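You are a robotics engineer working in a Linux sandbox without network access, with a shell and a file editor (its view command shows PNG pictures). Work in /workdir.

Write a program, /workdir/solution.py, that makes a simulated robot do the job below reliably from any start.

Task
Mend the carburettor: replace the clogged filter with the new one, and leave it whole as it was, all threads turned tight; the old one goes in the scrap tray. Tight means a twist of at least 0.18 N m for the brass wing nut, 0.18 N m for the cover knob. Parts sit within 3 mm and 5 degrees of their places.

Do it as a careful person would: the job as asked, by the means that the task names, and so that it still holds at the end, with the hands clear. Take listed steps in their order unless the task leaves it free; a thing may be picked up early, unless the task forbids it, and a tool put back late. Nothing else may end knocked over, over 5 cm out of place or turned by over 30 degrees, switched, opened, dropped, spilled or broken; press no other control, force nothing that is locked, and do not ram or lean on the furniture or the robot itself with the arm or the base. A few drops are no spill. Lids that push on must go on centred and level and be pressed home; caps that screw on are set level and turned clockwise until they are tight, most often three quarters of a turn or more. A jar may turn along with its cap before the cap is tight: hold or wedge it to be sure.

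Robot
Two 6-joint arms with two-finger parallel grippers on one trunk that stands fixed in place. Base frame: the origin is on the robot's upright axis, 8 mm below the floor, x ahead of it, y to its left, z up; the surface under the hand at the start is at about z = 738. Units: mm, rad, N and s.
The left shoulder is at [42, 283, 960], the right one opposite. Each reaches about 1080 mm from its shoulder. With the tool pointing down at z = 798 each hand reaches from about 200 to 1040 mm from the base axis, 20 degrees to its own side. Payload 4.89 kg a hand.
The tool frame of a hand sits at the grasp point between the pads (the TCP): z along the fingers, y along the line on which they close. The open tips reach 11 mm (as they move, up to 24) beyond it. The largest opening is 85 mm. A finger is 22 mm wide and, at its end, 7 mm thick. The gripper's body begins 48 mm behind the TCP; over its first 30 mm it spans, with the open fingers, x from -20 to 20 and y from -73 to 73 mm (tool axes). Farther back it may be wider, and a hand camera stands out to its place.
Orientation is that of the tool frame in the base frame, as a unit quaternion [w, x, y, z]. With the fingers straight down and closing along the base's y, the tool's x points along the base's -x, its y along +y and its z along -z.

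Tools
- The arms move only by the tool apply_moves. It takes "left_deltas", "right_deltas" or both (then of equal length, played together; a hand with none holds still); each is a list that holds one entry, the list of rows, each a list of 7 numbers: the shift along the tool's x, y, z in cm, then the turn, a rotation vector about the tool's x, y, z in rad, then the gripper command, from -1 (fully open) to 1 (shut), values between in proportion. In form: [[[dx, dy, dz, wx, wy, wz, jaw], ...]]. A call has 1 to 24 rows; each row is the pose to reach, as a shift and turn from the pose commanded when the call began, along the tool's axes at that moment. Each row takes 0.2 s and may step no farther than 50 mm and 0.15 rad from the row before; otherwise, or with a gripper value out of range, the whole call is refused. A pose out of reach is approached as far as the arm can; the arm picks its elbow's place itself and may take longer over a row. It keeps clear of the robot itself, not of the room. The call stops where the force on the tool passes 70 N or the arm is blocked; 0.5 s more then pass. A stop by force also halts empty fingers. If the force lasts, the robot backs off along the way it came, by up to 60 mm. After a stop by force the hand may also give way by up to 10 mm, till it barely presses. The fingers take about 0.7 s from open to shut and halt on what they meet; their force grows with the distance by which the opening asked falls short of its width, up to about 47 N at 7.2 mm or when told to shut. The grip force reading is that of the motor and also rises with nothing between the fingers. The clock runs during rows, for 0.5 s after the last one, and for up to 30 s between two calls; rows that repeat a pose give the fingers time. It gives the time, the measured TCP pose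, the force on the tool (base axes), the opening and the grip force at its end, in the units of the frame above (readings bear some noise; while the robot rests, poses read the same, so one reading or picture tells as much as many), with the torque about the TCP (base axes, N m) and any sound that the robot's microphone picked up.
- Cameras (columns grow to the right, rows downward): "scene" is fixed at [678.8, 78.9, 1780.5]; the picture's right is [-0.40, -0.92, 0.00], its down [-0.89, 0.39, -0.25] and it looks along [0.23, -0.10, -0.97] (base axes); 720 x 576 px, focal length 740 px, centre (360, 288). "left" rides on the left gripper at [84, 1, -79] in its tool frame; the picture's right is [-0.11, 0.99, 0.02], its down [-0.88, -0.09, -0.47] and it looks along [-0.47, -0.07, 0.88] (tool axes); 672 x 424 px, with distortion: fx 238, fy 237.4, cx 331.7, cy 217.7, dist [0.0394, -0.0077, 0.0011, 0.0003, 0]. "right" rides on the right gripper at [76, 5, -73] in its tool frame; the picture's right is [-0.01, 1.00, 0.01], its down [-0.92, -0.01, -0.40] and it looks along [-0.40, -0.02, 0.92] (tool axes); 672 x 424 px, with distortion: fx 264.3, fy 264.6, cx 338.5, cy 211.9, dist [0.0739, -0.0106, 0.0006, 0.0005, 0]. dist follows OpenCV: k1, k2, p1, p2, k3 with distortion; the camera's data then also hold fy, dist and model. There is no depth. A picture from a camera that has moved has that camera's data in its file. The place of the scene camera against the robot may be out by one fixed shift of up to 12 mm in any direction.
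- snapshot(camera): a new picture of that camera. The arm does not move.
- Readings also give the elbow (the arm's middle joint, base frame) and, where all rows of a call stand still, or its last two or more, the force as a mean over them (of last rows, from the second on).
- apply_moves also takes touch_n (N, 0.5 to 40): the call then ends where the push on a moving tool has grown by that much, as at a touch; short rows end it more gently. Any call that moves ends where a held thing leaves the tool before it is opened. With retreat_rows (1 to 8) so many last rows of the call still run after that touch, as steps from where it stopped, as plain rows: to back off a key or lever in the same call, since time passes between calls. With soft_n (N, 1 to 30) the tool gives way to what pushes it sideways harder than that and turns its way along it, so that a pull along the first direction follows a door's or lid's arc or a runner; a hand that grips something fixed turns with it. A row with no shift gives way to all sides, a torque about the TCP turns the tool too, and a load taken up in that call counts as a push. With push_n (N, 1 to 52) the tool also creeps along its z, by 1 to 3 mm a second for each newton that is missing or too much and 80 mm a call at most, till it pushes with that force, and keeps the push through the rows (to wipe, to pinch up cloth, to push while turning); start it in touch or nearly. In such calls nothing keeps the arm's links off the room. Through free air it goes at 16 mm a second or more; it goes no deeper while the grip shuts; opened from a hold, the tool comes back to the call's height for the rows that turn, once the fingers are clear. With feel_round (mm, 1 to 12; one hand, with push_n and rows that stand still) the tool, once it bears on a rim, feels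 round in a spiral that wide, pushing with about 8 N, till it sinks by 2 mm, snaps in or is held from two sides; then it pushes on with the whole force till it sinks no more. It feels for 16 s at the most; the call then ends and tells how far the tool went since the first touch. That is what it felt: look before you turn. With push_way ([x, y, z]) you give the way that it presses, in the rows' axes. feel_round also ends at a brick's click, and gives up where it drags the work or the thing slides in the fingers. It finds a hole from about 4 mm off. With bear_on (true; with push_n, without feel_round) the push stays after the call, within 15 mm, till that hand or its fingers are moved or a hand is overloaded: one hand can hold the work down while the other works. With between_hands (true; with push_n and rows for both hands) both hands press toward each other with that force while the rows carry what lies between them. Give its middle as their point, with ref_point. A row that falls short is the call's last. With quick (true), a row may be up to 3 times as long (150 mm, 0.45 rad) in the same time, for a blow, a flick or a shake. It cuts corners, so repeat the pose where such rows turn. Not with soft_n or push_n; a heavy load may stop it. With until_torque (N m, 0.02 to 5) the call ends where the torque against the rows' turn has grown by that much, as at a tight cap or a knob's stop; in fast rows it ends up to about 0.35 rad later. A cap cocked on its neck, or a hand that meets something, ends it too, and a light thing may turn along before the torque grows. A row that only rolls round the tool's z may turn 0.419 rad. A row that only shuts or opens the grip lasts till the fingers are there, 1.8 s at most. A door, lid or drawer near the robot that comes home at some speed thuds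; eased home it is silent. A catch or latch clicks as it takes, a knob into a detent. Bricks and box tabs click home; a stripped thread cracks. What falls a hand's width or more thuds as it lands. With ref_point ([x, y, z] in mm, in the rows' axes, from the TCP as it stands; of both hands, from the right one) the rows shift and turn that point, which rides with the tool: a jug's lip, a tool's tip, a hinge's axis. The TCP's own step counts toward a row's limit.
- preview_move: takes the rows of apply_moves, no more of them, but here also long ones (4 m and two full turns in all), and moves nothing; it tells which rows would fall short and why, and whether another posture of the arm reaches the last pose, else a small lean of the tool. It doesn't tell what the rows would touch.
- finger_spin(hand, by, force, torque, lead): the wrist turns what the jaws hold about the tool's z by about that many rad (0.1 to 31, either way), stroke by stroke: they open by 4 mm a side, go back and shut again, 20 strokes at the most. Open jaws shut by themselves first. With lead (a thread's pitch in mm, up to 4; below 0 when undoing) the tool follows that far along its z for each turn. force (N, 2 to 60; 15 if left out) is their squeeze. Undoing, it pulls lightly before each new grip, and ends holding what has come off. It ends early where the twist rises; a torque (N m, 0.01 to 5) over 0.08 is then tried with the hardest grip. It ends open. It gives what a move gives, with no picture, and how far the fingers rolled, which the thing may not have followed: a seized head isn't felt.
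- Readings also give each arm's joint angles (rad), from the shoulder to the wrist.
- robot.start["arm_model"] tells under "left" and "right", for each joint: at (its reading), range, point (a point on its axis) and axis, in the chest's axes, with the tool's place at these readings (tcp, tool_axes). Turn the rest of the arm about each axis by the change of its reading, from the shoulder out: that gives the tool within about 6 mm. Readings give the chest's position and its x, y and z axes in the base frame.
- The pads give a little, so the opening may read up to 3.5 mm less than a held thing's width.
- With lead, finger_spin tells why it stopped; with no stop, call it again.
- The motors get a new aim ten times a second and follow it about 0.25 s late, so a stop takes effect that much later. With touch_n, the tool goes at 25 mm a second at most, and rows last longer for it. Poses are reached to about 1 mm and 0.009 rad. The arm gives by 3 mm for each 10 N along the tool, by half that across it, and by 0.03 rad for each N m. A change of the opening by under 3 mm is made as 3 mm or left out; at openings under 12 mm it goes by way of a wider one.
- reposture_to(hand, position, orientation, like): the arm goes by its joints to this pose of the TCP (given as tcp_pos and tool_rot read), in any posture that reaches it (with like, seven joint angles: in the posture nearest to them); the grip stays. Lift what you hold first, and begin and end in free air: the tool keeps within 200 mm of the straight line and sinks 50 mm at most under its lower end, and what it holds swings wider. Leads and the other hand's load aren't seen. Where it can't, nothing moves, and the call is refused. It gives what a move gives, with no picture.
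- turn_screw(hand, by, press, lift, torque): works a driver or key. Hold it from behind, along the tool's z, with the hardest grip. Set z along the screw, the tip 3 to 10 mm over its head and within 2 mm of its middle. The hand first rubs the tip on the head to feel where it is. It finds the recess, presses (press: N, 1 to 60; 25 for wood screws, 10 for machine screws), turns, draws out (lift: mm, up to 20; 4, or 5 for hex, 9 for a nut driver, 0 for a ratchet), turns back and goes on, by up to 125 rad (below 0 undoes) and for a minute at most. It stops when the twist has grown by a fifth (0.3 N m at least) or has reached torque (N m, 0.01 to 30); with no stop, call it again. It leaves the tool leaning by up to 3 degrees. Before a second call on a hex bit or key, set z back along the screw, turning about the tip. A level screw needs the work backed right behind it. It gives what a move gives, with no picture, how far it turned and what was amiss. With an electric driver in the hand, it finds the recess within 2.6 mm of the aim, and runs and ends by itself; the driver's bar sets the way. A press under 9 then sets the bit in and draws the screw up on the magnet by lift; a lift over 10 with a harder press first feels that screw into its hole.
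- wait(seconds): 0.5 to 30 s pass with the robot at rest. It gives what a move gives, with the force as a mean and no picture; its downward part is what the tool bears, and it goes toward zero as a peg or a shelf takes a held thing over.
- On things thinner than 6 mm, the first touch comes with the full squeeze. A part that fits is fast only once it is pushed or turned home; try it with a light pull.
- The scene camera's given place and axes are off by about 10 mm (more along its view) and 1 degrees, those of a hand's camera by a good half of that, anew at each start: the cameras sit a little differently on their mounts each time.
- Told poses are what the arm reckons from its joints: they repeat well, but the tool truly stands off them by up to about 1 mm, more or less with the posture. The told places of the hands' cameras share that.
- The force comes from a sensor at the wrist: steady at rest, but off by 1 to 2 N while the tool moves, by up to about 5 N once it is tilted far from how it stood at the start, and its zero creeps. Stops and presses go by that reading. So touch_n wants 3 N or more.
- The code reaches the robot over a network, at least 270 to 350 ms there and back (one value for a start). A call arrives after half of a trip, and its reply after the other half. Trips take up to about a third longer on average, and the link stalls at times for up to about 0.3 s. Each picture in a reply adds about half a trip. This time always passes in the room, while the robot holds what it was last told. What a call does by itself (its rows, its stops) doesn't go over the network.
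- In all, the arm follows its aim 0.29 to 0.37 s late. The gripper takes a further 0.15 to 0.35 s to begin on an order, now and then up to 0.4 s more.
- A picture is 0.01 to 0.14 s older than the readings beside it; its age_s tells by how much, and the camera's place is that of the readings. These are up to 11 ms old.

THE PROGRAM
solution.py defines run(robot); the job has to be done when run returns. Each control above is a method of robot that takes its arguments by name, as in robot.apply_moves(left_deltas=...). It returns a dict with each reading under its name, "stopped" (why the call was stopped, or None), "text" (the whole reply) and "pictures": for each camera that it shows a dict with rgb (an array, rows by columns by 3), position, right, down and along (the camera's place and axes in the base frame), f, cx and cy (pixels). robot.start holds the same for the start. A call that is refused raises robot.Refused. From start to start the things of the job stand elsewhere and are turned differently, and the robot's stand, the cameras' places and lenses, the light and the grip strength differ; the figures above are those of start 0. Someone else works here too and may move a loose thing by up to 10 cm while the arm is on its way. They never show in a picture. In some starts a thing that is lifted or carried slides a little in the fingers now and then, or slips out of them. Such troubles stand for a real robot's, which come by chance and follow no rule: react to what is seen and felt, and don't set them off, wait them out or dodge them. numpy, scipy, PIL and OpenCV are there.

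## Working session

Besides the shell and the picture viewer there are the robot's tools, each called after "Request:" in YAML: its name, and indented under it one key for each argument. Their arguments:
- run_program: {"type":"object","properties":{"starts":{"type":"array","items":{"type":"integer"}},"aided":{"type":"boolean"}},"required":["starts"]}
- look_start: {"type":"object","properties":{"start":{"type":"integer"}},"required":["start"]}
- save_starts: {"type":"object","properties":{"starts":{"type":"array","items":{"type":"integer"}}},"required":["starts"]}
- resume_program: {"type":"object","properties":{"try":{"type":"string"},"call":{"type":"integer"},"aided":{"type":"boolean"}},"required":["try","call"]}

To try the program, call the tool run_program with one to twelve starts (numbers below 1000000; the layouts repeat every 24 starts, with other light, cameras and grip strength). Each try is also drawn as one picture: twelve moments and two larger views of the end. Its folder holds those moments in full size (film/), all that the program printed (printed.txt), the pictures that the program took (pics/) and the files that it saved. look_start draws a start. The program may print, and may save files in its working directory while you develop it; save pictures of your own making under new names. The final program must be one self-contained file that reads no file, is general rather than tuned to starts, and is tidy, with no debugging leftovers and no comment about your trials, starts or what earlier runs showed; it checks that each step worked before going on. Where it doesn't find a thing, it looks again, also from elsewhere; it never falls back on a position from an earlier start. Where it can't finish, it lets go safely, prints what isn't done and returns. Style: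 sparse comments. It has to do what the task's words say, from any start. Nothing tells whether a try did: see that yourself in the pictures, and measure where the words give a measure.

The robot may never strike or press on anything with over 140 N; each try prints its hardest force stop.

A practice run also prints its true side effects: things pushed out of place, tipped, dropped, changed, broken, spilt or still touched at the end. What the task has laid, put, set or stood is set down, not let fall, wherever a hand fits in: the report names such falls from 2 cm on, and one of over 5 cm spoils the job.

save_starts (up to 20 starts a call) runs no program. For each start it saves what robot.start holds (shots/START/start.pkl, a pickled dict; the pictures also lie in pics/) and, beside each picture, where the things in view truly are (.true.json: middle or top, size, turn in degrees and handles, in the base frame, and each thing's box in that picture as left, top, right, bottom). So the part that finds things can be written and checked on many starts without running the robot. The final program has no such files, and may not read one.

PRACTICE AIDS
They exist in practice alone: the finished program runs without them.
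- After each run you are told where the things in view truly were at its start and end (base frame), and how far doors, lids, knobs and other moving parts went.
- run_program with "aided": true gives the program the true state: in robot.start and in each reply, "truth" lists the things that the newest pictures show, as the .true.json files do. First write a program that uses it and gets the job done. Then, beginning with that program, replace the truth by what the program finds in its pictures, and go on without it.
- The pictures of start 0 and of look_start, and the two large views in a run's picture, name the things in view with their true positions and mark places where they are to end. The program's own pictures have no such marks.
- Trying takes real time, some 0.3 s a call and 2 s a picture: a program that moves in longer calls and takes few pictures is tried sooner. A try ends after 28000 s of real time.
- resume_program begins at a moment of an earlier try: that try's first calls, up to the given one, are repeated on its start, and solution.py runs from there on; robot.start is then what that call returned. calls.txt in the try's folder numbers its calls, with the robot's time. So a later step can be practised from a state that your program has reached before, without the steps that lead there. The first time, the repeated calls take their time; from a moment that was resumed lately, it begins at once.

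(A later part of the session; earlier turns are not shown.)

```bash
cd /workdir && wc -l src/*.py && cat src/c_sight.py
```

```text
  228 src/a_motion.py
  125 src/b_shapes.py
  259 src/c_sight.py
  231 src/d_bench.py
  690 src/e_job.py
 1533 total


# Sight

CELL = 3.0
AHEAD = np.array([850.0, 0.0, 735.0])
GRID = np.dstack(np.meshgrid(np.arange(300, 1150, CELL), np.arange(-750, 750, CELL), 0.0))

# Ranges of log(red / green), log(green / blue) and log(brightness), less the cast that the bench's wood shows.
CAST = np.array([0.55, 0.3, 1.0])
COLOURS = [
    ("wood", (-0.04, 0.04), (-0.07, 0.05), (-0.6, 0.3)),
    ("tray", (-1.0, -0.18), (0.04, 0.7), (-1.9, 0.1)),
    ("cover", (0.9, 3.0), (-1.0, 2.6), (-1.3, 0.6)),
    ("new filter", (0.45, 0.9), (0.18, 2.6), (-0.5, 0.7)),
    ("new filter", (0.0, 0.95), (0.45, 2.6), (-0.9, 0.7)),
    ("old filter", (0.15, 0.55), (0.03, 0.62), (-1.7, -0.15)),
    ("nut", (-0.04, 0.42), (0.34, 2.0), (-1.2, 0.6)),
    ("plate", (-0.25, 0.05), (-0.25, 0.09), (-0.6, 0.8)),
    ("knob", (-0.25, 0.07), (-0.25, 0.1), (-2.0, -0.22)),
    ("base", (-0.25, 0.07), (-0.3, 0.1), (-1.9, -0.2)),
]


def contrast(name, step):
    """Size of a step in colour; on the glossy cover, steps in plain brightness are highlights."""
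    return np.linalg.norm(step - (name == "cover") * step.mean(-1, keepdims=True), axis=-1)


class View:
    """A picture with the camera that took it."""

    def __init__(self, picture, fix=np.zeros(9), wood=np.zeros(3)):
        self.rgb = cv2.GaussianBlur(np.asarray(picture["rgb"], np.float32), (0, 0), 0.7)
        red, green, blue = logs = np.log(np.moveaxis(self.rgb, -1, 0) + 6)
        self.shades = np.dstack([red - green, green - blue, logs.max(0)])
        self.wood, self.tints, self.fresh = wood, {}, 1
        self.told_eye = np.array(picture["position"], float)
        self.told_axes = np.array([picture[axis] for axis in ("right", "down", "along")], float)
        self.told_focal = np.array([picture["f"], picture.get("fy", picture["f"])], float)
        self.told_centre = np.array([picture["cx"], picture["cy"]], float) - 0.5
        self.dist = np.array(picture.get("dist", np.zeros(5)), float)
        self.adjust(fix)
        self.clear = np.zeros(self.rgb.shape[:2], np.uint8)
        self.clear[3:-3, 3:-3] = 1

    def adjust(self, fix):
        self.eye = self.told_eye + fix[:3] @ self.told_axes
        self.axes = spin(fix[3:6]) @ self.told_axes
        self.centre = self.told_centre + fix[6:8]
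        self.focal = self.told_focal * (1 + fix[8])

    def bend(self, flat):
        k1, k2, p1, p2, k3 = self.dist
        x, y = flat[..., 0], flat[..., 1]
        r2 = np.minimum(x * x + y * y, 3.5)
        gain = 1 + r2 * (k1 + r2 * (k2 + r2 * k3))
        return np.stack([x * gain + 2 * p1 * x * y + p2 * (r2 + 2 * x * x),
                         y * gain + 2 * p2 * x * y + p1 * (r2 + 2 * y * y)], -1)

    def project(self, points):
        local = (points - self.eye) @ self.axes.T
        flat = np.clip(local[..., :2] / np.maximum(local[..., 2:], 1.0), -8, 8)
        return self.bend(flat) * self.focal + self.centre

    def mask_fingers(self, pos, rot, gap, margin):
        self.tool = pos, rot
        for side in (-1, 1):
            sections = self.project(finger_sections(gap, side, margin) @ rot.T + pos).round().astype(np.int32)
            for pair in zip(sections, sections[1:]):
                cv2.fillConvexPoly(self.clear, cv2.convexHull(np.vstack(pair)), 0)

    def mask_edges(self, thing, others):
        for x, y in self.edges(thing, others)[1].round():
            cv2.circle(self.clear, (int(x), int(y)), 3, 0, -1)

    def keep_changes(self, before):
        """Leaves out what an earlier picture from the same place shows alike."""
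        if np.linalg.norm(self.told_eye - before.told_eye) < 10:
            low, high = (bound(before.rgb, np.ones((5, 5))) for bound in (cv2.erode, cv2.dilate))
            self.fresh = ramp(np.maximum(low - self.rgb, self.rgb - high).max(-1), 3, 10)

    def tint(self, name):
        """How well each pixel has the thing's colour, from 0 to 1."""
        if name not in self.tints:
            cast, where = (1, self.clear) if name == "wood" else (CAST, (self.clear - self.tint("wood")) * self.fresh)
            boxes = [np.float32(np.transpose(box) + cast * self.wood) for owner, *box in COLOURS if owner == name]
            depth = np.max([np.minimum(self.shades - low, high - self.shades).min(-1) for low, high in boxes], 0)
            self.tints[name] = ramp(depth, -0.06, 0) * where
        return self.tints[name]

    def unhidden(self, points, things):
        steps = np.concatenate([np.arange(1.5, 20, 1.5), np.arange(20, 190, 4.0)])
        rays = points[:, None] + unit(self.eye - points)[:, None] * steps[:, None]
        seen = sample(self.clear, self.project(points)[None])[0] > 0
        for thing in things:
            for solid in thing.solids:
                seen[seen] = ~solid.contains(thing.inward(rays[seen])).any(1)
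        return seen

    def edges(self, thing, others=()):
        """The thing's edge points in sight: in its own axes, as pixels, their normals, and if on its outline."""
        eye = thing.inward(self.eye)
        local, ways, outs, limb = map(np.concatenate, zip(*(solid.edges(eye) for solid in thing.solids)))
        pixels, ahead, aside = (self.project(thing.outward(local + 0.1 * step)) for step in (0, ways, outs))
        normals = unit(ahead - pixels)[:, ::-1] * [1, -1]
        normals *= np.sign(np.sum(normals * (aside - pixels), 1))[:, None]
        grown = [other.moved(growth=0.04) for other in others if other is not thing]
        seen = self.unhidden(thing.outward(local), [thing, *grown])
        return local[seen], pixels[seen], normals[seen], limb[seen]

    def seek(self, name, pixels, normals, reach, image=None):
        """Offset along each normal to the best edge, and its strength; a given image has to fall outward."""
        offsets = np.arange(-reach - 1, reach + 1.1, 0.5)
        strip = sample(self.rgb if image is None else image, pixels[:, None] + normals[:, None] * offsets[:, None])
        slope = strip[:, :-2] - strip[:, 2:]
        slope = contrast(name, slope) if image is None else np.maximum(slope, 0) * 60
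        left, middle, right = slope[:, :-2], slope[:, 1:-1], slope[:, 2:]
        peaks = middle * ((middle >= left) & (middle > right))
        index = np.argmax(peaks * np.exp(-(offsets[2:-2] / reach) ** 2), 1)
        pick = np.arange(len(index)), index
        fine = (left - right)[pick] / np.minimum((left - 2 * middle + right)[pick], -1e-6) / 4
        return offsets[2:-2][index] + np.clip(fine, -0.5, 0.5), peaks[pick]


class Camera:
    """A camera, with the correction of its told place and the colour in which it shows the bench."""

    def __init__(self, robot, name, arm=None):
        self.robot, self.name, self.arm = robot, name, arm
        self.fix, self.wood = np.zeros(9), np.zeros(3)
        picture = robot.start["pictures"][name]
        if arm:
            view = View(picture)
            self.bracket = view.axes @ (arm.pos - view.eye), view.axes @ arm.rot
        view = self.look(6, picture)
        pixels = view.project(AHEAD + lattice(200, step=10)[None] * [1, 2, 1])
        self.wood = np.median(sample(view.shades, pixels)[sample(view.clear, pixels) > 0], 0)

    def look(self, margin=1.5, picture=None):
        view = View(picture or self.robot.snapshot(camera=self.name)["pictures"][self.name], self.fix, self.wood)
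        if self.arm:
            pos, rot = self.bracket
            view.mask_fingers(view.told_eye + pos @ view.told_axes, view.told_axes.T @ rot, self.arm.gap, margin)
        return view


def sample(image, pixels):
    if not pixels.size:
        return np.zeros(pixels.shape[:2] + image.shape[2:])
    return cv2.remap(image, pixels.astype(np.float32), None, cv2.INTER_LINEAR)


def fit(views, build, spread, reaches, start=None, others=(), images=None):
    """Fits the edges of the things that build(values) sets up; spread is how far the values may stray from 0.

    Gives the values and, per view and thing, the share of its edge points that were met and their number."""
    spread = np.array(spread, float)
    values = np.zeros(len(spread)) if start is None else np.array(start, float)
    free = np.flatnonzero(spread)
    for reach in reaches:
        things, marks = build(values), []
        for k, view in enumerate(views):
            for n, thing in enumerate(things):
                local, pixels, normals, limb = view.edges(thing, [*things, *others])
                offset, strength = view.seek(thing.name, pixels, normals, reach, images and images[k])
                weight = ramp(strength, 2.5, 9.0) * (limb if images else 1)
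                marks.append((view, n, local, pixels + normals * offset[:, None], normals, weight))

        def misses(trial):
            placed = build(trial)
            return np.concatenate([np.sum((view.project(placed[n].outward(local)) - goal) * normals, 1)
                                   for view, n, local, goal, normals, _ in marks])

        weights, noise = np.concatenate([mark[-1] for mark in marks]), reach / 4
        miss = misses(values)
        slopes = np.stack([(misses(values + nudge / 1e3) - miss) * 1e3 for nudge in np.diag(spread)[free]], 1)
        change = np.zeros(len(free))
        for softness in (3, 2, 1, 1):
            trust = weights / (1 + ((miss + slopes @ change) / (noise * softness)) ** 2) ** 2 / (2 * noise) ** 2
            change = -np.linalg.solve(slopes.T * trust @ slopes + np.eye(len(free)),
                                      slopes.T @ (trust * miss) + values[free] / spread[free])
        values[free] += change * spread[free]
    met = (np.abs(misses(values)) < 0.8) * weights
    parts = np.split(met, np.cumsum([len(mark[-1]) for mark in marks])[:-1])
    counts = np.reshape([len(part) for part in parts], (len(views), -1))
    return values, np.reshape([part.sum() for part in parts], counts.shape) / np.maximum(counts, 1), counts


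def likeness(view, thing, shifts=np.zeros((1, 3)), others=(), span=1.0):
    """For each shift of the thing: how well the picture has its edges, and its colour."""
    local, _, normals, _ = view.edges(thing, others)
    inside = thing.outward(np.vstack([solid.front(thing.inward(view.eye)) for solid in thing.solids]))
    inside = inside[::len(inside) // 80 | 1]
    inside = inside[view.unhidden(inside, [thing, *others])]
    if min(len(local), len(inside)) < 8:
        return np.zeros((2, len(shifts)))
    skip = len(local) // 100 + 1
    pixels, normals = view.project(thing.outward(local[::skip]) + shifts[:, None]), normals[::skip]
    step = sample(view.rgb, pixels + span * normals) - sample(view.rgb, pixels - span * normals)
    return np.array([np.mean(np.tanh(contrast(thing.name, step) / 50) * sample(view.clear, pixels), 1),
                     np.mean(sample(view.tint(thing.name), view.project(inside + shifts[:, None])), 1)])


def refine(views, thing, spread, others=(), axes=np.eye(3)):
    """Fits the thing's shift and turn in the given axes; gives it with the quality of the match."""
    idle = thing.rot[:, 2] * (thing.name not in PERIOD)

    def build(values):
        turn = axes @ values[3:6]
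        return [thing.moved(axes @ values[:3], turn - idle * (idle @ turn), values[6])]

    values, shares, counts = fit(views, build, [*spread, 0.1 / thing.radius], [4, 2.5, 1.5, 1.5], others=others)
    found = build([*values[:6], 0])[0]
    least = 0 if thing.name == "base" else 0.65  # share of the edges that has to be in sight
    colour = max(likeness(view, found, others=others)[1, 0] for view in views)
    whole = sum(len(view.edges(found)[0]) for view in views)
    return found, np.sum(shares * counts) / max(counts.sum(), whole * least, 50) * ramp(colour, 0.1, 0.35)


def recognise(views, guesses, shifts, spread, others=(), axes=np.eye(3)):
    """Tries the guessed poses at all shifts, refines the likeliest, and gives the best with its quality."""
    tried = []
    for guess in guesses:
        edges, colour = np.mean([likeness(view, guess, shifts, others, 1.8) for view in views], 0)
        scores = edges * (0.3 + colour)
        tried.append((scores.max(), guess.moved(shifts[scores.argmax()])))
    tried.sort(key=lambda entry: -entry[0])
    return best(refine(views, thing, spread, others, axes) for _, thing in tried[:2 + len(tried) // 12])


def best(matches):
    return max(matches, key=lambda match: match[1])


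def lattice(across, upright=(0,), step=2.0):
    line = np.arange(-(across // step), across // step + 1) * step
    return np.array(list(product(line, line, upright)), float)


def plan_view(views, name, z):
    """For each cell of the grid at height z, the share of the views that show the thing's colour there."""
    pixels = [view.project(GRID + z * UP) for view in views]
    tinted = sum(sample(view.tint(name), place) for view, place in zip(views, pixels))
    seen = sum(sample(view.clear, place) for view, place in zip(views, pixels))
    return tinted / np.maximum(seen, min(2, len(views)))


def sightings(views, name, radius, heights):
    """Patches of the thing's colour and size, as (strength, point), the strongest first."""
    found = []
    for z in heights:
        plan = plan_view(views, name, z) ** 2
        inner, outer = (ndimage.gaussian_filter(plan, share * radius / CELL) for share in (0.5, 1.3))
        peaks = (inner - outer == ndimage.maximum_filter(inner - outer, 15)) & (inner - outer > 0.08)
        found += zip((inner - outer)[peaks], GRID[peaks] + z * UP)
    found.sort(key=lambda entry: -entry[0])
    return [(strength, point) for k, (strength, point) in enumerate(found)
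            if all(apart(point, other) > radius + 10 for _, other in found[:k])]
```

```bash
cd /workdir && cat src/e_job.py | head -520
```

```text
# The job

SHORTEST_THREAD = {"nut": 6.5, "knob": 4.5}
HALF_STROKE = {"nut": np.pi / 2, "knob": 2.7}
TIGHT = 0.38
TILTS = {
    "old filter": [0, 0.25, np.pi / 2],
    "new filter": [0, 0.25, np.pi / 2],
    "plate": [0, 0.3, np.pi / 2],
    "nut": [0, 0.6, 1.68, 2.2, np.pi],
    "cover": [0, 0.25, np.pi / 2, 2.23, np.pi],
    "knob": [0, 0.85, np.pi / 2, np.pi],
}
CAMERA_SPREAD = [4, 4, 4, 0.008, 0.008, 0.008, 1, 1, 0.005]
ROUND = np.array([spin(UP * angle)[:, 0] for angle in np.radians(range(360))])
LABEL_DEGREES = 127


def redness(view):
    red, green, blue = np.moveaxis(view.rgb, -1, 0)
    return ramp(red / (np.maximum(green, blue) + 8), 1.7, 2.3)


def circles(views, thing, radii, z, shade=2):
    """Brightness, or another shade, along circles about the thing's axis; one row for each radius."""
    points = thing.outward(np.multiply.outer(radii, ROUND) + z * UP)
    return np.hstack([sample(view.shades, view.project(points))[..., shade] for view in views])


def label_bearing(views, bench):
    """The way in which the cover's label faces against the base plate, from views all round it."""
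    cover = bench.seated("cover")
    frontal = np.argmax([ROUND @ unit(view.eye - cover.top) for view in views], 0)
    red = np.choose(frontal, circles(views, cover, [39.4], 39, 0).reshape(len(views), -1))
    return np.radians(ndimage.uniform_filter1d(red, LABEL_DEGREES, mode="wrap").argmin()) - bench.base.yaw


def right_side_up(views, thing):
    """The outlines of plate and knob are alike either way up; the plate's ring and the knob's hole tell."""
    flipped = thing.moved(turn=thing.rot[:, 0] * np.pi)
    if thing.name == "plate" and thing.tilt > 1:
        return max(thing, flipped, key=lambda face: circles(
            [max(views, key=lambda view: face.inward(view.eye)[2])], face, np.arange(10, 24), 8).std())
    if thing.name == "plate":
        shade = circles(views, thing, np.arange(10, 23, 0.5), 7)
        lines = np.percentile(np.abs(shade[:-6] - 2 * shade[3:-3] + shade[6:]), 70, axis=1)
        return thing if lines.max() > 2.2 * (lines.min() + 0.005) else flipped
    if thing.name == "knob" and thing.tilt < 0.5:
        flipped = flipped.moved(thing.rot[:, 2] * 7.5 * thing.scale)
        hole, rim = np.median(circles(views, flipped, [1.2, 6], 0), 1)
        return flipped if hole < rim - 0.15 else thing
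    return thing


def resting_poses(name, scale, tilt):
    """The ways in which a part may lie at this tilt, over the origin."""
    upright = Thing(name, np.zeros(3), scale=scale)
    poses = upright.spins()
    if tilt % np.pi:
        poses = upright.spins(PERIOD.get(name, TURN) / 2)
    yaws = np.arange(24 if tilt % np.pi else 1) * TURN / 24
    poses = [pose.moved(turn=[0, tilt, 0]).moved(turn=UP * yaw) for pose, yaw in product(poses, yaws)]
    if "filter" in name and tilt > 1:  # Its ends are alike; the nearer one counts as its top.
        poses = [pose for pose in poses if pose.rot[0, 2] < 0.01]
    return [pose.moved(-pose.ground) for pose in poses]


class Job:
    def __init__(self, robot):
        self.robot = robot
        self.arms = [Arm(robot, "left"), Arm(robot, "right")]
        self.overhead = Camera(robot, "scene")
        self.bench = Bench()
        self.threads = {}
        self.label = 0.0
        self.first_views = []
        self.busy = None
        self.confirmed = None  # a part that a search found just where a single look had missed it
        self.attempt = 0

    # Getting about

    def nearest(self, point):
        return min(self.arms, key=lambda arm: apart(arm.base, point))

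    def use(self, arm):
        """Draws back the other arm, or both."""
        other = self.busy
        if other and other is not arm:
            self.rise(other)
            other.go_home()
        self.busy = arm

    def clear_height(self, arm):
        """Height of the TCP at which the hand and its load pass over everything."""
        highest = self.bench.level(CROWN + 6 if "knob" in self.bench.mounted else STUD)[2]
        return highest + 15 + max(20, arm.pos[2] - arm.load.ground[2] if arm.held else 0)

    def rise(self, arm):
        if arm.aim[2] < self.clear_height(arm) - 3:
            arm.move(at_height(arm.aim, self.clear_height(arm)))

    def travel(self, arm, pos, yaw, lean=0.0, opening=None):
        self.use(arm)
        if apart(pos, arm.aim) > 25 or abs(yaw - arm.yaw) + abs(lean - arm.lean) > 0.5:
            self.rise(arm)
            over = at_height(pos, max(pos[2], self.clear_height(arm)))
            swing = yaw - arm.heading(pos) - arm.twist
            if abs(swing) > 0.7 and not arm.held:
                if abs(arm.lean) > 0.05:
                    arm.move(lean=0)
                arm.roll(arm.twist + arm.heading(pos) - yaw)
            elif abs(swing) > 0.7 and max(abs(lean), abs(arm.lean)) > 0.4 and arm.reaches(over, yaw, 0):
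                arm.move(over, arm.heading(pos) + arm.twist, 0)
                arm.roll(arm.yaw - yaw)
            arm.move(over, yaw, lean, opening)
        miss = np.linalg.norm(pos - arm.aim) + 30 * (abs(yaw - arm.yaw) + abs(lean - arm.lean))
        if miss > 2 or opening not in (None, arm.opening):
            arm.move(pos, yaw, lean, opening)

    # Looking

    def survey(self, aside=0):
        """Views of the whole bench, from the hands and from overhead."""
        views = []
        for arm in self.arms:
            pos = np.array([680 - 40 * aside, arm.sign * (220 + 80 * aside), 1080])
            self.travel(arm, pos, 0.0, -0.5, 85)
            views.append(arm.camera.look(6))
        self.use(None)
        return [*views, self.overhead.look()]

    def look_round(self, arm, pos, twists):
        views = []
        for twist in sorted(twists, reverse=bool(arm.twist > 0)):
            self.travel(arm, pos, arm.heading(pos) + twist, 0, 85)
            views.append(arm.camera.look(3))
        return views

    def get_bearings(self):
        bench, views = self.bench, self.survey(self.attempt % 3)
        covers = [point for _, point in sightings(views, "cover", 38, AHEAD[2] + np.arange(70, 140, 10))
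                  if apart(point, self.nearest(point).base) < 980]
        if not covers:
            raise Trouble("the carburettor is not in sight")
        bench.base = Thing("base", at_height(covers[0], AHEAD[2]))
        for arm in sorted(self.arms, key=lambda arm: apart(arm.base, covers[0])):
            self.calibrate(arm, arm is self.nearest(covers[0]))
        views = self.first_views = self.survey(self.attempt % 3)
        middle = bench.level(105)
        for _, point in sightings(views[2:], "cover", 38, [middle[2]])[:1]:
            if apart(point, middle) < 60:
                self.overhead.fix[:3] += views[2].told_axes @ (middle - point)
                views[2].adjust(self.overhead.fix)
        bench.map_room(views)
        bench.map_tray(views)
        filters = [point for point in self.glimpses(views, "new filter") if apart(point, middle) > 90]
        if not filters:
            raise Trouble("the new filter is not in sight")
        bench.note(Thing("new filter", at_height(filters[0], bench.table + 5), scale=bench.scale))

    def calibrate(self, arm, first):
        """Views the carburettor from all round and fits both it and the camera; the first hand also feels its top."""
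        guess, crown = self.bench.base, self.bench.level(CROWN) + UP * self.bench.mounted["knob"]
        back = at_height(unit(arm.base[:2] - crown[:2]), 0)
        views = []
        for inward, twist, lean in [(90, 0, 0), *((0, twist, 0) for twist in TWISTS[::3]), (0, 2.7, 0.5)]:
            pos = crown + inward * back + (50 + inward / 4) * UP
            self.travel(arm, pos, arm.heading(pos) + arm.sign * twist, lean, 85)
            views.append(arm.camera.look(6))

        def build(values):
            for view in views:
                view.adjust(values[:9])
            scale, slack = guess.scale + values[12], self.bench.mounted["knob"] + values[13]
            foot = crown + values[9:12] - UP * (CROWN * scale + slack)
            return [Thing("cover", foot + UP * SEAT["cover"] * scale, scale=scale),
                    Thing("base", foot, spin(UP * values[14]), scale),
                    Thing("knob", foot + UP * (SEAT["knob"] * scale + slack), spin(UP * values[15]), scale)]

        spread = [*CAMERA_SPREAD, 30, 30, 15 * first, 0.05 * first, 1.5 * first, 9, 9]
        values, shifts = np.zeros(16), lattice(70, step=3.5)
        values[9:12] = shifts[sum(likeness(view, build(values)[0], shifts)[1] for view in views).argmax()]
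        values = fit(views, lambda v: build(v)[:1], spread, [40, 25, 12, 6], values, images=[*map(redness, views)])[0]
        for n, name in ((1, "base"), (2, "knob")):
            things = build(values)
            values[13 + n] = max(things[n].spins(0.07), key=lambda thing: sum(
                likeness(view, thing, others=things[:2 - n], span=2.5)[0, 0] for view in views)).yaw
            values, shares, counts = fit(views, lambda v: build(v)[:n + 1], spread, [6, 3, 2, 1.5], values)
        full = counts.min(1) > 40
        if full.sum() < 2 or shares[full].mean(1).min() < 0.45:
            raise Trouble("the views of the carburettor do not agree")
        if first:
            crown[2] = self.feel(arm, build(values)[2].top)
            values[11] = spread[11] = 0
            values = fit(views, build, spread, [4, 2, 1.5], values)[0]
            self.bench.base = build(values)[1]
            self.bench.mounted["knob"] += values[13]
            self.label = label_bearing(views[1:6], self.bench)
        arm.camera.fix = values[:9]

    def feel(self, arm, point):
        """Height of the surface that was seen at the point."""
        pos = point + UP * tip_length(0)
        self.travel(arm, pos + 25 * UP, arm.heading(pos), 0, 0)
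        arm.grip(0)
        if not (arm.move(pos + 4 * UP, touch_n=3) or arm.move(pos - 6 * UP, step=0.8, touch_n=3)):
            raise Trouble("the fingers did not meet the knob")
        return arm.pos[2] - tip_length(0)

    def track(self, view, *loads):
        """Follows the carburettor by its base plate."""
        bench, spread = self.bench, [3, 3, 0, 0, 0, 0.06]
        others = [*bench.stack(), *bench.loose.values(), *loads]
        base, quality = refine([view], bench.base, spread, others)
        if quality < 0.55:
            guesses = bench.base.moved(turn=-1.5 * UP).spins(0.1)
            base, quality = recognise([view], guesses, lattice(105, step=3.5), spread, others)
        if quality > 0.55:
            bench.base = base

    def match(self, views, guess):
        """The part near where it is expected, with the quality of the match."""
        others = [self.bench.body]
        if guess.name in TALL or apart(guess.pos, self.bench.base.pos) > 5:
            guesses = guess.spins() if guess.tilt < 0.4 else [guess]
            return recognise(views, guesses, lattice(16), [3, 3, 0.7, 0.02, 0.02, 0.2], others)
        shifts = lattice(0, np.arange(-4, 5) if guess.name in SHORTEST_THREAD else [0])
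        return recognise(views, guess.spins(), shifts, [0.3, 0.3, 3 if len(shifts) > 1 else 0.7, 0, 0, 0.2], others)

    def locate(self, arm, name):
        if arm.lean > 0.8 or self.bench.where(name).tilt > 0.4:  # A single look would tell less than the last search.
            return self.bench.where(name)
        view = arm.camera.look()
        if name in self.bench.mounted:
            self.track(view)
        thing, quality = self.match([view], self.bench.where(name))
        if quality < 0.35:
            if name == self.confirmed and (name in self.bench.loose or name not in PERIOD):
                return self.bench.where(name)
            raise Trouble(f"the {name} is not where it was")
        self.bench.note(thing)
        return thing.levelled()

    def inspect(self, arm):
        """Sees how the part now sits in the fingers."""
        view = arm.camera.look()
        thing, quality = best(recognise([view], [arm.held.carried(*view.tool)], lattice(0, slides),
                                        [1, 0.3, 3, 0.01, 0.03, 0.2], [self.bench.body], tool_frame(arm.yaw))
                              for slides in (range(-2, 2), range(-7, -2), range(-12, -7)))
        if quality < 0.35 or thing.tilt > 0.13:
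            raise Trouble(f"the {thing.name} has shifted in the fingers")
        arm.held = thing.gripped(*view.tool)
        self.track(view, thing)

    def glimpses(self, views, name, top=70):
        """Places round the carburettor that show the part's colour; those of other parts come last."""
        bench = self.bench
        radius, heights = max(13, bench.seated(name).radius), bench.table + np.arange(8, top, 12)
        others = [thing for thing in bench.loose.values() if thing.name != name]
        points = [point for _, point in sightings(views, name, radius, heights)
                  if apart(point, bench.base.pos) < 550 and apart(point, self.nearest(point).base) < 1100]
        return sorted(points, key=lambda point: any(apart(point, thing.middle) < thing.radius for thing in others))

    def lying(self, views, name, point, shifts):
        """The part as it best seems to rest near the point, with the quality of the match."""
        bench, found = self.bench, []
        for tilt in TILTS[name]:
            guesses = [pose.moved(point) for pose in resting_poses(name, bench.scale, tilt)]
            thing, quality = recognise(views, guesses, shifts, [5, 5, 5, 0.1, 0.1, 0.2], bench.stack(name))
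            thing = right_side_up(views, thing)
            if np.linalg.norm(thing.middle - bench.level(20)) < 52:  # The carburettor's own fittings mislead here.
                quality *= 0.7
            found.append((thing, quality * (thing.ground[2] > bench.table - 4)))
        return best(found)

    def examine(self, name, spot):
        """Views a spot from three sides and gives the part, however it lies, with the quality of the match."""
        bench, found = self.bench, []
        cloud = bench.obstacles(name).data
        pos = at_height(spot, cloud[apart(cloud, spot) < 120, 2].max(initial=bench.table + 75) + 35)
        views = self.look_round(self.nearest(spot), pos, (-2.1, 0, 2.1))
        if apart(spot, bench.base.pos) < 100:
            self.track(views[1])
            for z in (0, 7) if name in SHORTEST_THREAD else (0,):
                found.append(self.match(views, Thing(name, bench.level(SEAT[name]) + z * UP, scale=bench.scale)))
        for view in views:
            view.mask_edges(bench.base, bench.stack(name))
        points = [point for point in self.glimpses(views, name, 150) if apart(point, spot) < 160][:3]
        if all(apart(point, spot) > 10 for point in points):
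            points.append(spot)
        for point in points:
            top = 124 if apart(point, bench.base.pos) < 50 else 12
            shifts = lattice(18, range(-top - 4, 1, 4), 3)
            found.append(self.lying(views, name, at_height(point, bench.table + top), shifts))
        point = at_height(best(found)[0].middle, bench.table)
        return best([*found, self.lying(views, name, point, lattice(6, (0, 12.4 * bench.scale), 1.2))])

    def search(self, name):
        """Finds a part again: where it was last, or where the bench looks different than at first."""
        last = self.bench.where(name)

        def spots():
            yield last.middle
            views = self.survey(self.attempt // 3 % 3)
            for view, before in zip(views, self.first_views):
                view.keep_changes(before)
            yield from self.glimpses(views, name)[:4]

        for spot in spots():
            thing, quality = self.examine(name, spot)
            if quality > 0.4 and apart(thing.middle, spot) > 40:
                thing, quality = best([(thing, quality - 0.08), self.examine(name, thing.middle)])
            if quality > (0.42 if name in TALL else 0.5):
                self.confirmed = name if apart(thing.middle, last.middle) < 3 else None
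                return self.bench.note(thing)
        raise Trouble(f"the {name} is not to be found")

    # Handling

    def approach(self, arm, name, goal=None):
        """Sets the open fingers round the part, once it is seen to stay put."""
        thing, settled = self.bench.where(name), False
        for _ in range(5):
            grasp = self.bench.grasp(arm, thing, goal)
            if not grasp:
                raise Trouble(f"the {arm.side} hand does not get at the {name}")
            self.travel(arm, grasp.pos + 40 * UP, grasp.yaw, grasp.lean, gape(grasp.width))
            if settled:
                break
            before, thing = thing, self.locate(arm, name)
            settled = apart(before.middle, thing.middle) < 4
        self.bench.tried.append(grasp)
        if not settled or arm.move(grasp.pos + 2 * UP, grasp.yaw, grasp.lean, touch_n=6):
            raise Trouble(f"the fingers did not get round the {name}")
        arm.move(arm.aim + grasp.pos - arm.pos)
        arm.width = grasp.width
        before, thing = thing, self.locate(arm, name)
        if apart(before.middle, thing.middle) > 4:
            raise Trouble(f"the {name} has moved")
        return thing

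    def take(self, arm, thing):
        self.confirmed = None
        least = arm.width - 4 if arm.squeeze else 2.5  # The nut holds by a wing, too.
        if not least < arm.grip(arm.squeeze) < arm.width + (2 if thing.tilt < 0.06 else 9):
            raise Trouble(f"the fingers did not close on the {thing.name}")
        held = thing.gripped(arm.pos, arm.rot)
        axis = held.rot[:, 2]
        arm.held = held.moved([0, -held.middle[1], 0], np.cross(axis, axis * [1, 0, 1]))
        self.bench.loose.pop(thing.name, None)
        self.bench.tried.clear()

    def let_go(self, arm):
        thing, arm.held = arm.load, None
        self.bench.note(thing)
        arm.grip(gape(arm.width))

    def handiest(self, name, goal=None):
        """The arm that best takes the part and brings it to the goal, if one does."""
        thing = self.bench.where(name)
        grasps = {arm: self.bench.grasp(arm, thing, goal) for arm in self.arms}
        point = thing.pos if goal is None else goal
        return min((arm for arm in self.arms if grasps[arm]), default=None,
                   key=lambda arm: grasps[arm].cost + apart(arm.base, point) / 100)

    def pick(self, name, goal=None):
        arm, loose = self.handiest(name, goal), self.bench.loose.get(name)
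        if not arm or loose and name not in TALL and len(self.bench.tried) > 2:
            self.bench.tried.clear()
            if loose:
                self.make_room(loose)
            raise Trouble(f"no hand gets at the {name}")
        self.take(arm, self.approach(arm, name, goal))
        self.lift_off(arm)
        return arm

    def make_room(self, thing):
        """Moves a loose neighbour away from the part, or else rakes the part into the open."""
        for name, other in self.bench.loose.items():
            if other is not thing and apart(other.middle, thing.middle) < other.radius + 50 and self.handiest(name):
                return self.park(self.pick(name))
        arm = self.nearest(thing.middle)
        way = self.bench.way_out(arm, thing, self.bench.parking(self.arms))
        if way:
            begin, end, yaw, lean = way
            self.travel(arm, begin + 30 * UP, yaw, lean, 0)
            arm.move(begin - np.ptp(thing.cloud[:, 2]) * UP, step=3, touch_n=3.5)
            arm.press(6, pos=at_height(end, arm.aim[2]), step=5)

    def fetch(self, name, goal):
        """Takes the part upright for the goal; it is righted or handed on by way of the bench if need be."""
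        for _ in range(4):
            if self.bench.where(name).tilt < 0.07 and self.handiest(name, goal):
                return self.pick(name, goal)
            self.park(self.pick(name))
        raise Trouble(f"no hand can bring the {name} to its place")

    def lift_off(self, arm):
        """Draws the held part straight up if it is on the stud."""
        load, begin = arm.load, arm.aim
        way = self.bench.level(STUD)[2] + 8 - load.pos[2]
        if apart(load.pos, self.bench.base.pos) < 16 and way > 0 and arm.move(begin + way * UP, touch_n=9):
            arm.move(begin, touch_n=9)
            self.let_go(arm)
            raise Trouble(f"the {load.name} catches on the stud")
        self.bench.forget(load.name)

    def carry(self, arm, goal, above, *leans):
        """Brings the held part over the goal, at the first of the leans that allows it."""
        twist, obstacles = arm.yaw - arm.heading(arm.load.pos), self.bench.obstacles(point=goal)
        for lean in leans:
            pose = self.bench.delivery(arm, obstacles, arm.held, goal, twist, lean, arm.width)
            if pose:
                return self.travel(arm, pose[0] + above * UP, pose[1], lean)
        raise Trouble(f"the {arm.side} hand does not get the {arm.held.name} to its place")

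    def lower(self, arm, z):
        """Lowers the held part until it bears on something; gives its height over z."""
        if not arm.move(arm.aim + UP * (z - 10 - arm.load.ground[2]), step=3.5, touch_n=3.5):
            raise Trouble(f"nothing bears the {arm.held.name}")
        return arm.load.ground[2] - z

    def set_down(self, arm, place):
        name, slide = arm.held.name, self.lower(arm, place[2])
        if slide > 16:
            raise Trouble(f"something is in the way of the {name}")
        arm.held = arm.load.moved(-slide * UP).gripped(arm.pos, arm.rot)
        self.let_go(arm)
        arm.move(arm.aim + 40 * UP)
        if self.bench.where(name).tilt > 0.2 or arm.lean > 0.8:
            self.search(name)
        else:
            self.locate(arm, name)

    def park(self, arm):
        """Sets the held part on the bench, as nearly upright as the hand gets it."""
        place = self.bench.parking(self.arms, 90 if arm.load.tilt < 1.8 else 150)
        lean = np.clip(righted(arm.load, arm.yaw, arm.lean), LEANS[0], LEANS[-1])
        try:
            self.carry(arm, place, 30, lean, *LEANS[np.argsort(np.abs(LEANS - lean))])
            self.set_down(arm, place)
        finally:
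            if arm.held:
                self.bench.room[apart(GRID, place) < 50] = 0

    def steer(self, arm, point):
        """Brings a point of the tool's frame over the stud, sinking by up to 4.5 mm."""
        for _ in range(3):
            miss = at_height(self.bench.base.pos - arm.pos - arm.rot @ point, 0)
            if np.linalg.norm(miss) < 0.3:
                break
            arm.move(arm.aim + miss - 1.5 * UP)

    def put_on(self, name):
        """Brings the part over the stud and lowers it until it rests."""
        bench = self.bench
        arm = self.fetch(name, bench.level(STUD))
        for _ in range(3):
            self.carry(arm, bench.level(STUD), 13, arm.lean)
            self.inspect(arm)
            if apart(arm.load.pos, bench.base.pos) < 10 and arm.load.pos[2] > bench.level(STUD)[2] + 7:
                break
        rest = bench.level(SEAT[name])[2] + self.threads.get(name, 0)
        self.steer(arm, arm.held.pos)
        if name in TALL and not arm.move(arm.aim + UP * (rest + 24 - arm.load.pos[2]), touch_n=5):
            self.inspect(arm)
            self.steer(arm, arm.held.top if name == "cover" else arm.held.pos)
        leeway = np.clip((bench.level(STUD)[2] - rest) / 2, 2, 4)
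        for attempt in range(4):
            if self.lower(arm, rest) < leeway:
                return self.let_go(arm)
            self.inspect(arm)
            if arm.load.pos[2] - rest < leeway:
                return self.let_go(arm)
            if attempt % 2:
                arm.press(8, feel_round=4)
            else:
                arm.move(arm.aim + 7 * UP)
                self.steer(arm, arm.held.top if name == "cover" else arm.held.pos)
        raise Trouble(f"the {name} does not go over the stud")

    # Threads

    @contextmanager
    def steadied(self):
        """The idle hand holds the carburettor down by its base plate meanwhile."""
        helper = next(arm for arm in self.arms if arm is not self.busy)
        way = self.bench.steadying(helper)
        if not way:
            yield
            return
        start, pos, yaw, lean = way
        try:
            helper.roll(helper.yaw - helper.heading(helper.aim) - yaw + helper.heading(pos), opening=0)
            helper.move(start, yaw, lean)
            helper.move(pos + 10 * UP)
            if not helper.move(pos - 8 * UP, step=3, touch_n=5):
                raise Trouble("the fingers did not meet the base plate")
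            helper.press(20, bear_on=True)
            yield
        finally:
            if helper.aim[2] < start[2]:
                helper.move(helper.aim + 10 * UP)
                helper.move(start)
            helper.go_home()

    def regrip(self, arm, name, twist, look):
        """Opens and turns the wrist to about this twist; with a look, centres the fingers on the part anew."""
        turn = arm.twist - twist
        if name == "nut":
            turn = min((t for t in (-np.pi, 0, np.pi) if abs(arm.twist - t) < 2.7), key=lambda t: abs(t - turn))
        arm.roll(turn, opening=gape(arm.width - 7))
        if not look:
            return None
        thing = self.locate(arm, name)
        yaw = arm.yaw + (wrap(thing.yaw - arm.yaw, np.pi) if name == "nut" else 0)
        miss = grasp_point(self.bench.seated(name), HOLDS[name][0], yaw, 0, 0) - arm.pos
```

```bash
cd /workdir && sed -n 520,700p src/e_job.py; cat dev/ex.py; cat dev/build.sh; cat dev/ed.py
```

```text
        miss = grasp_point(self.bench.seated(name), HOLDS[name][0], yaw, 0, 0) - arm.pos
        if np.linalg.norm(miss) > 6:
            raise Trouble("the carburettor has moved")
        if np.linalg.norm(miss) > 0.8 or abs(yaw - arm.yaw) > 0.2:
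            arm.move(arm.aim + miss, yaw, 0)
        return thing

    def comes_free(self, arm, thing):
        """Tries the nut or knob with a light pull."""
        self.take(arm, thing)
        low, begin = arm.pos[2], arm.aim
        arm.move(begin + 5 * UP, step=2, touch_n=3.5)
        if arm.pos[2] > low + 2:
            return True
        arm.move(begin)
        arm.held = None
        return False

    def unscrew(self, name):
        bench, arm, half = self.bench, self.nearest(self.bench.base.pos), HALF_STROKE[name]
        self.approach(arm, name)
        turns = 0
        with self.steadied():
            for stroke in range(30):
                near = max(turns, bench.mounted[name]) + 2 * half / TURN > SHORTEST_THREAD[name]
                thing = self.regrip(arm, name, -half, near or stroke % 3 == 0)
                turn = max(half - arm.twist, 1.3)
                guard = {"until_torque": 0.3} if near else {}
                arm.roll(-turn, -turn / TURN, arm.squeeze, 0.4 if stroke else 0.15, **guard)
                turns += turn / TURN
                bench.mounted[name] += turn / TURN
                if near and self.comes_free(arm, thing.moved(UP * turn / TURN, UP * turn)):
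                    break
            else:
                raise Trouble(f"the {name} does not come off")
        self.threads[name] = bench.mounted[name]
        self.lift_off(arm)
        return arm

    def tighten(self, arm, name):
        """Turns on in small steps; true once the thread is tight."""
        self.regrip(arm, name, 1.0, True)
        zero, twists = arm.read("moment")[2], [0, 0]
        arm.grip(0)
        while min(twists[-2:]) < TIGHT and len(twists) < (22 if max(twists) > TIGHT / 2 else 12):
            arm.roll(0.08)
            twists.append(arm.read("moment")[2] - zero)
        return sorted(twists)[-2] > 0.72 * TIGHT

    def screw_on(self, name):
        bench, arm, half = self.bench, self.nearest(self.bench.base.pos), HALF_STROKE[name]
        self.approach(arm, name)
        with self.steadied():
            for stroke in range(30):
                self.regrip(arm, name, half - 0.3, stroke % 3 == 0)
                turn = max(half + arm.twist, 0.3)
                step = 0.25 if bench.mounted[name] < turn / TURN + 1 else 0.4
                if not arm.roll(turn, turn / TURN, arm.squeeze, step, until_torque=0.15):
                    bench.mounted[name] -= turn / TURN
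                elif self.tighten(arm, name):
                    return arm.grip(gape(arm.width))
        raise Trouble(f"the {name} does not get tight")

    # Steps

    def take_off(self, name):
        if name in self.bench.mounted:
            self.park(self.unscrew(name) if name in SHORTEST_THREAD else self.pick(name))
        elif apart(self.bench.where(name).middle, self.bench.base.pos) < 120:
            self.park(self.pick(name))

    def scrap(self, name):
        bench = self.bench

        def inside():
            thing = bench.where(name)
            depth = bench.tray.flat[apart(GRID, thing.middle).argmin()]
            return depth > thing.radius and thing.ground[2] < bench.table + 12

        bench.map_tray(self.survey(self.attempt % 3))
        if inside():
            return
        place = bench.tray_place(self.nearest(GRID.reshape(-1, 3)[bench.tray.argmax()]))
        arm = self.fetch(name, place)
        self.carry(arm, place, 36, arm.lean)
        if bench.tray_moved(arm.camera.look()):
            raise Trouble("the scrap tray has moved")
        self.set_down(arm, place)
        if bench.tray_moved(arm.camera.look()) or not inside():
            raise Trouble(f"the {name} is not in the scrap tray")

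    def turn_cover(self):
        """Turns the cover on its seat so that its label faces as it did."""
        bench, arm, hold = self.bench, self.nearest(self.bench.base.pos), HOLDS["cover"][0]
        for _ in range(3):
            views = self.look_round(arm, bench.level(CROWN) + 50 * UP, TWISTS[::3])
            self.track(views[2])
            miss = wrap(label_bearing(views, bench) - self.label)
            pos = grasp_point(bench.seated("cover"), hold, 0, 0, 0)
            self.travel(arm, pos + 40 * UP, arm.heading(pos) + miss / 2)
            if abs(miss) < 0.045 or arm.move(pos, touch_n=6):
                break
            arm.roll(miss, opening=hold.width * bench.scale - 4, step=0.2)
            arm.grip(85)

    def put_back(self, name):
        bench = self.bench
        if not self.attempt and (name == "new filter" or bench.where(name).tilt > 0.4):
            self.search(name)
        if name not in bench.mounted:
            self.put_on(name)
        if name in SHORTEST_THREAD:
            self.screw_on(name)
        elif name == "cover":
            self.turn_cover()
        arm = self.busy
        arm.move(arm.aim + 30 * UP)
        miss = self.locate(arm, name).pos - bench.level(SEAT[name])
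        if np.linalg.norm(miss) > 2.7:
            self.take_off(name)
            raise Trouble(f"the {name} did not sit in its place")

    def free_hands(self):
        """Sets down what is held and draws the open fingers up."""
        arm = self.busy
        if not arm:
            return
        arm.resync()
        if arm.dropped:
            self.bench.note(arm.dropped)
            arm.dropped = None
        if arm.held:
            self.lift_off(arm)
            self.park(arm)
        elif arm.width and arm.opening < gape(arm.width):
            arm.grip(gape(arm.width))
        self.rise(arm)

    def withdraw(self):
        self.free_hands()
        self.use(None)

    def persist(self, step, *names):
        """Runs a step; after trouble, frees the hands, finds the part again and starts the step anew."""
        for self.attempt in range(12):
            try:
                if self.attempt:
                    self.free_hands()
                    for name in names:
                        self.search(name)
                step(*names)
                return True
            except (Trouble, self.robot.Refused) as trouble:
                print(f"Trouble: {trouble}")
        return False

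    def work(self):
        parts = ["knob", "cover", "nut", "plate"]
        steps = [(self.get_bearings,), *((self.take_off, name) for name in parts), (self.scrap, "old filter"),
                 *((self.put_back, name) for name in ("new filter", *parts[::-1]))]
        while steps and self.persist(*steps[0]):
            del steps[0]
        self.persist(self.withdraw)
        for step, *names in steps:
            print("Not done:", step.__name__.replace("_", " "), *names)
        if not steps:
            print("The filter is changed, both threads are tight, and the old filter is in the scrap tray.")


def run(robot):
    Job(robot).work()
exec(open('/workdir/dev/ev.py').read())
import types
def mkarm(side,st=None):
    a=Arm.__new__(Arm); a.side=side; a.sign=1 if side=='left' else -1
    s=pickle.load(open('/workdir/shots/0/start.pkl','rb'))
    a.base=np.add(s["chest position"], s["arm_model"][side]["point"][0]); a.held=None
    return a
def exam(run,st,k0,name):
    S=load('runs/%s_start%d'%(run,st)); L=S[k0:k0+3]; j=mkjob(L[0]); it=iter(L)
    j.travel=lambda *a,**k:None
    views=[]
    def look(m):
        views.append(V(next(it),m)); return views[-1]
    arm=types.SimpleNamespace(base=mkarm(L[0]['cam']).base,sign=1,twist=0.1,heading=lambda p:0,camera=types.SimpleNamespace(look=look))
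    j.nearest=lambda p:arm
    f,q=j.examine(name,at_height(L[0]['tool'][0],j.bench.table+9))
    t=L[-1]['T'].get(TRUE[name],dict(centre=0,tilt=0))
    print(st,k0,f.middle.round(1),'tilt %.2f q %.2f'%(f.tilt,q),'ground %.1f'%(f.ground[2]-j.bench.table),t['centre'],t['tilt'])
    return j,views,f
cd /workdir && cat src/*.py dev/rec.py dev/hooks.py $* > solution.py && python -m py_compile solution.py && python -m pyflakes solution.py 2>/dev/null | head
import glob
def rep(old,new):
    hits=[p for p in glob.glob('/workdir/src/*.py')+['/workdir/dev/rec.py','/workdir/dev/hooks.py'] for _ in range(open(p).read().count(old))]
    assert len(hits)==1,(hits,old)
    s=open(hits[0]).read(); open(hits[0],'w').write(s.replace(old,new))
def swap(start,end,new):
    hits=[p for p in glob.glob('/workdir/src/*.py') if start in open(p).read()]
    assert len(hits)==1,(hits,start)
    s=open(hits[0]).read(); a=s.index(start); b=s.index(end,a+1); open(hits[0],'w').write(s[:a]+new+s[b:])
```

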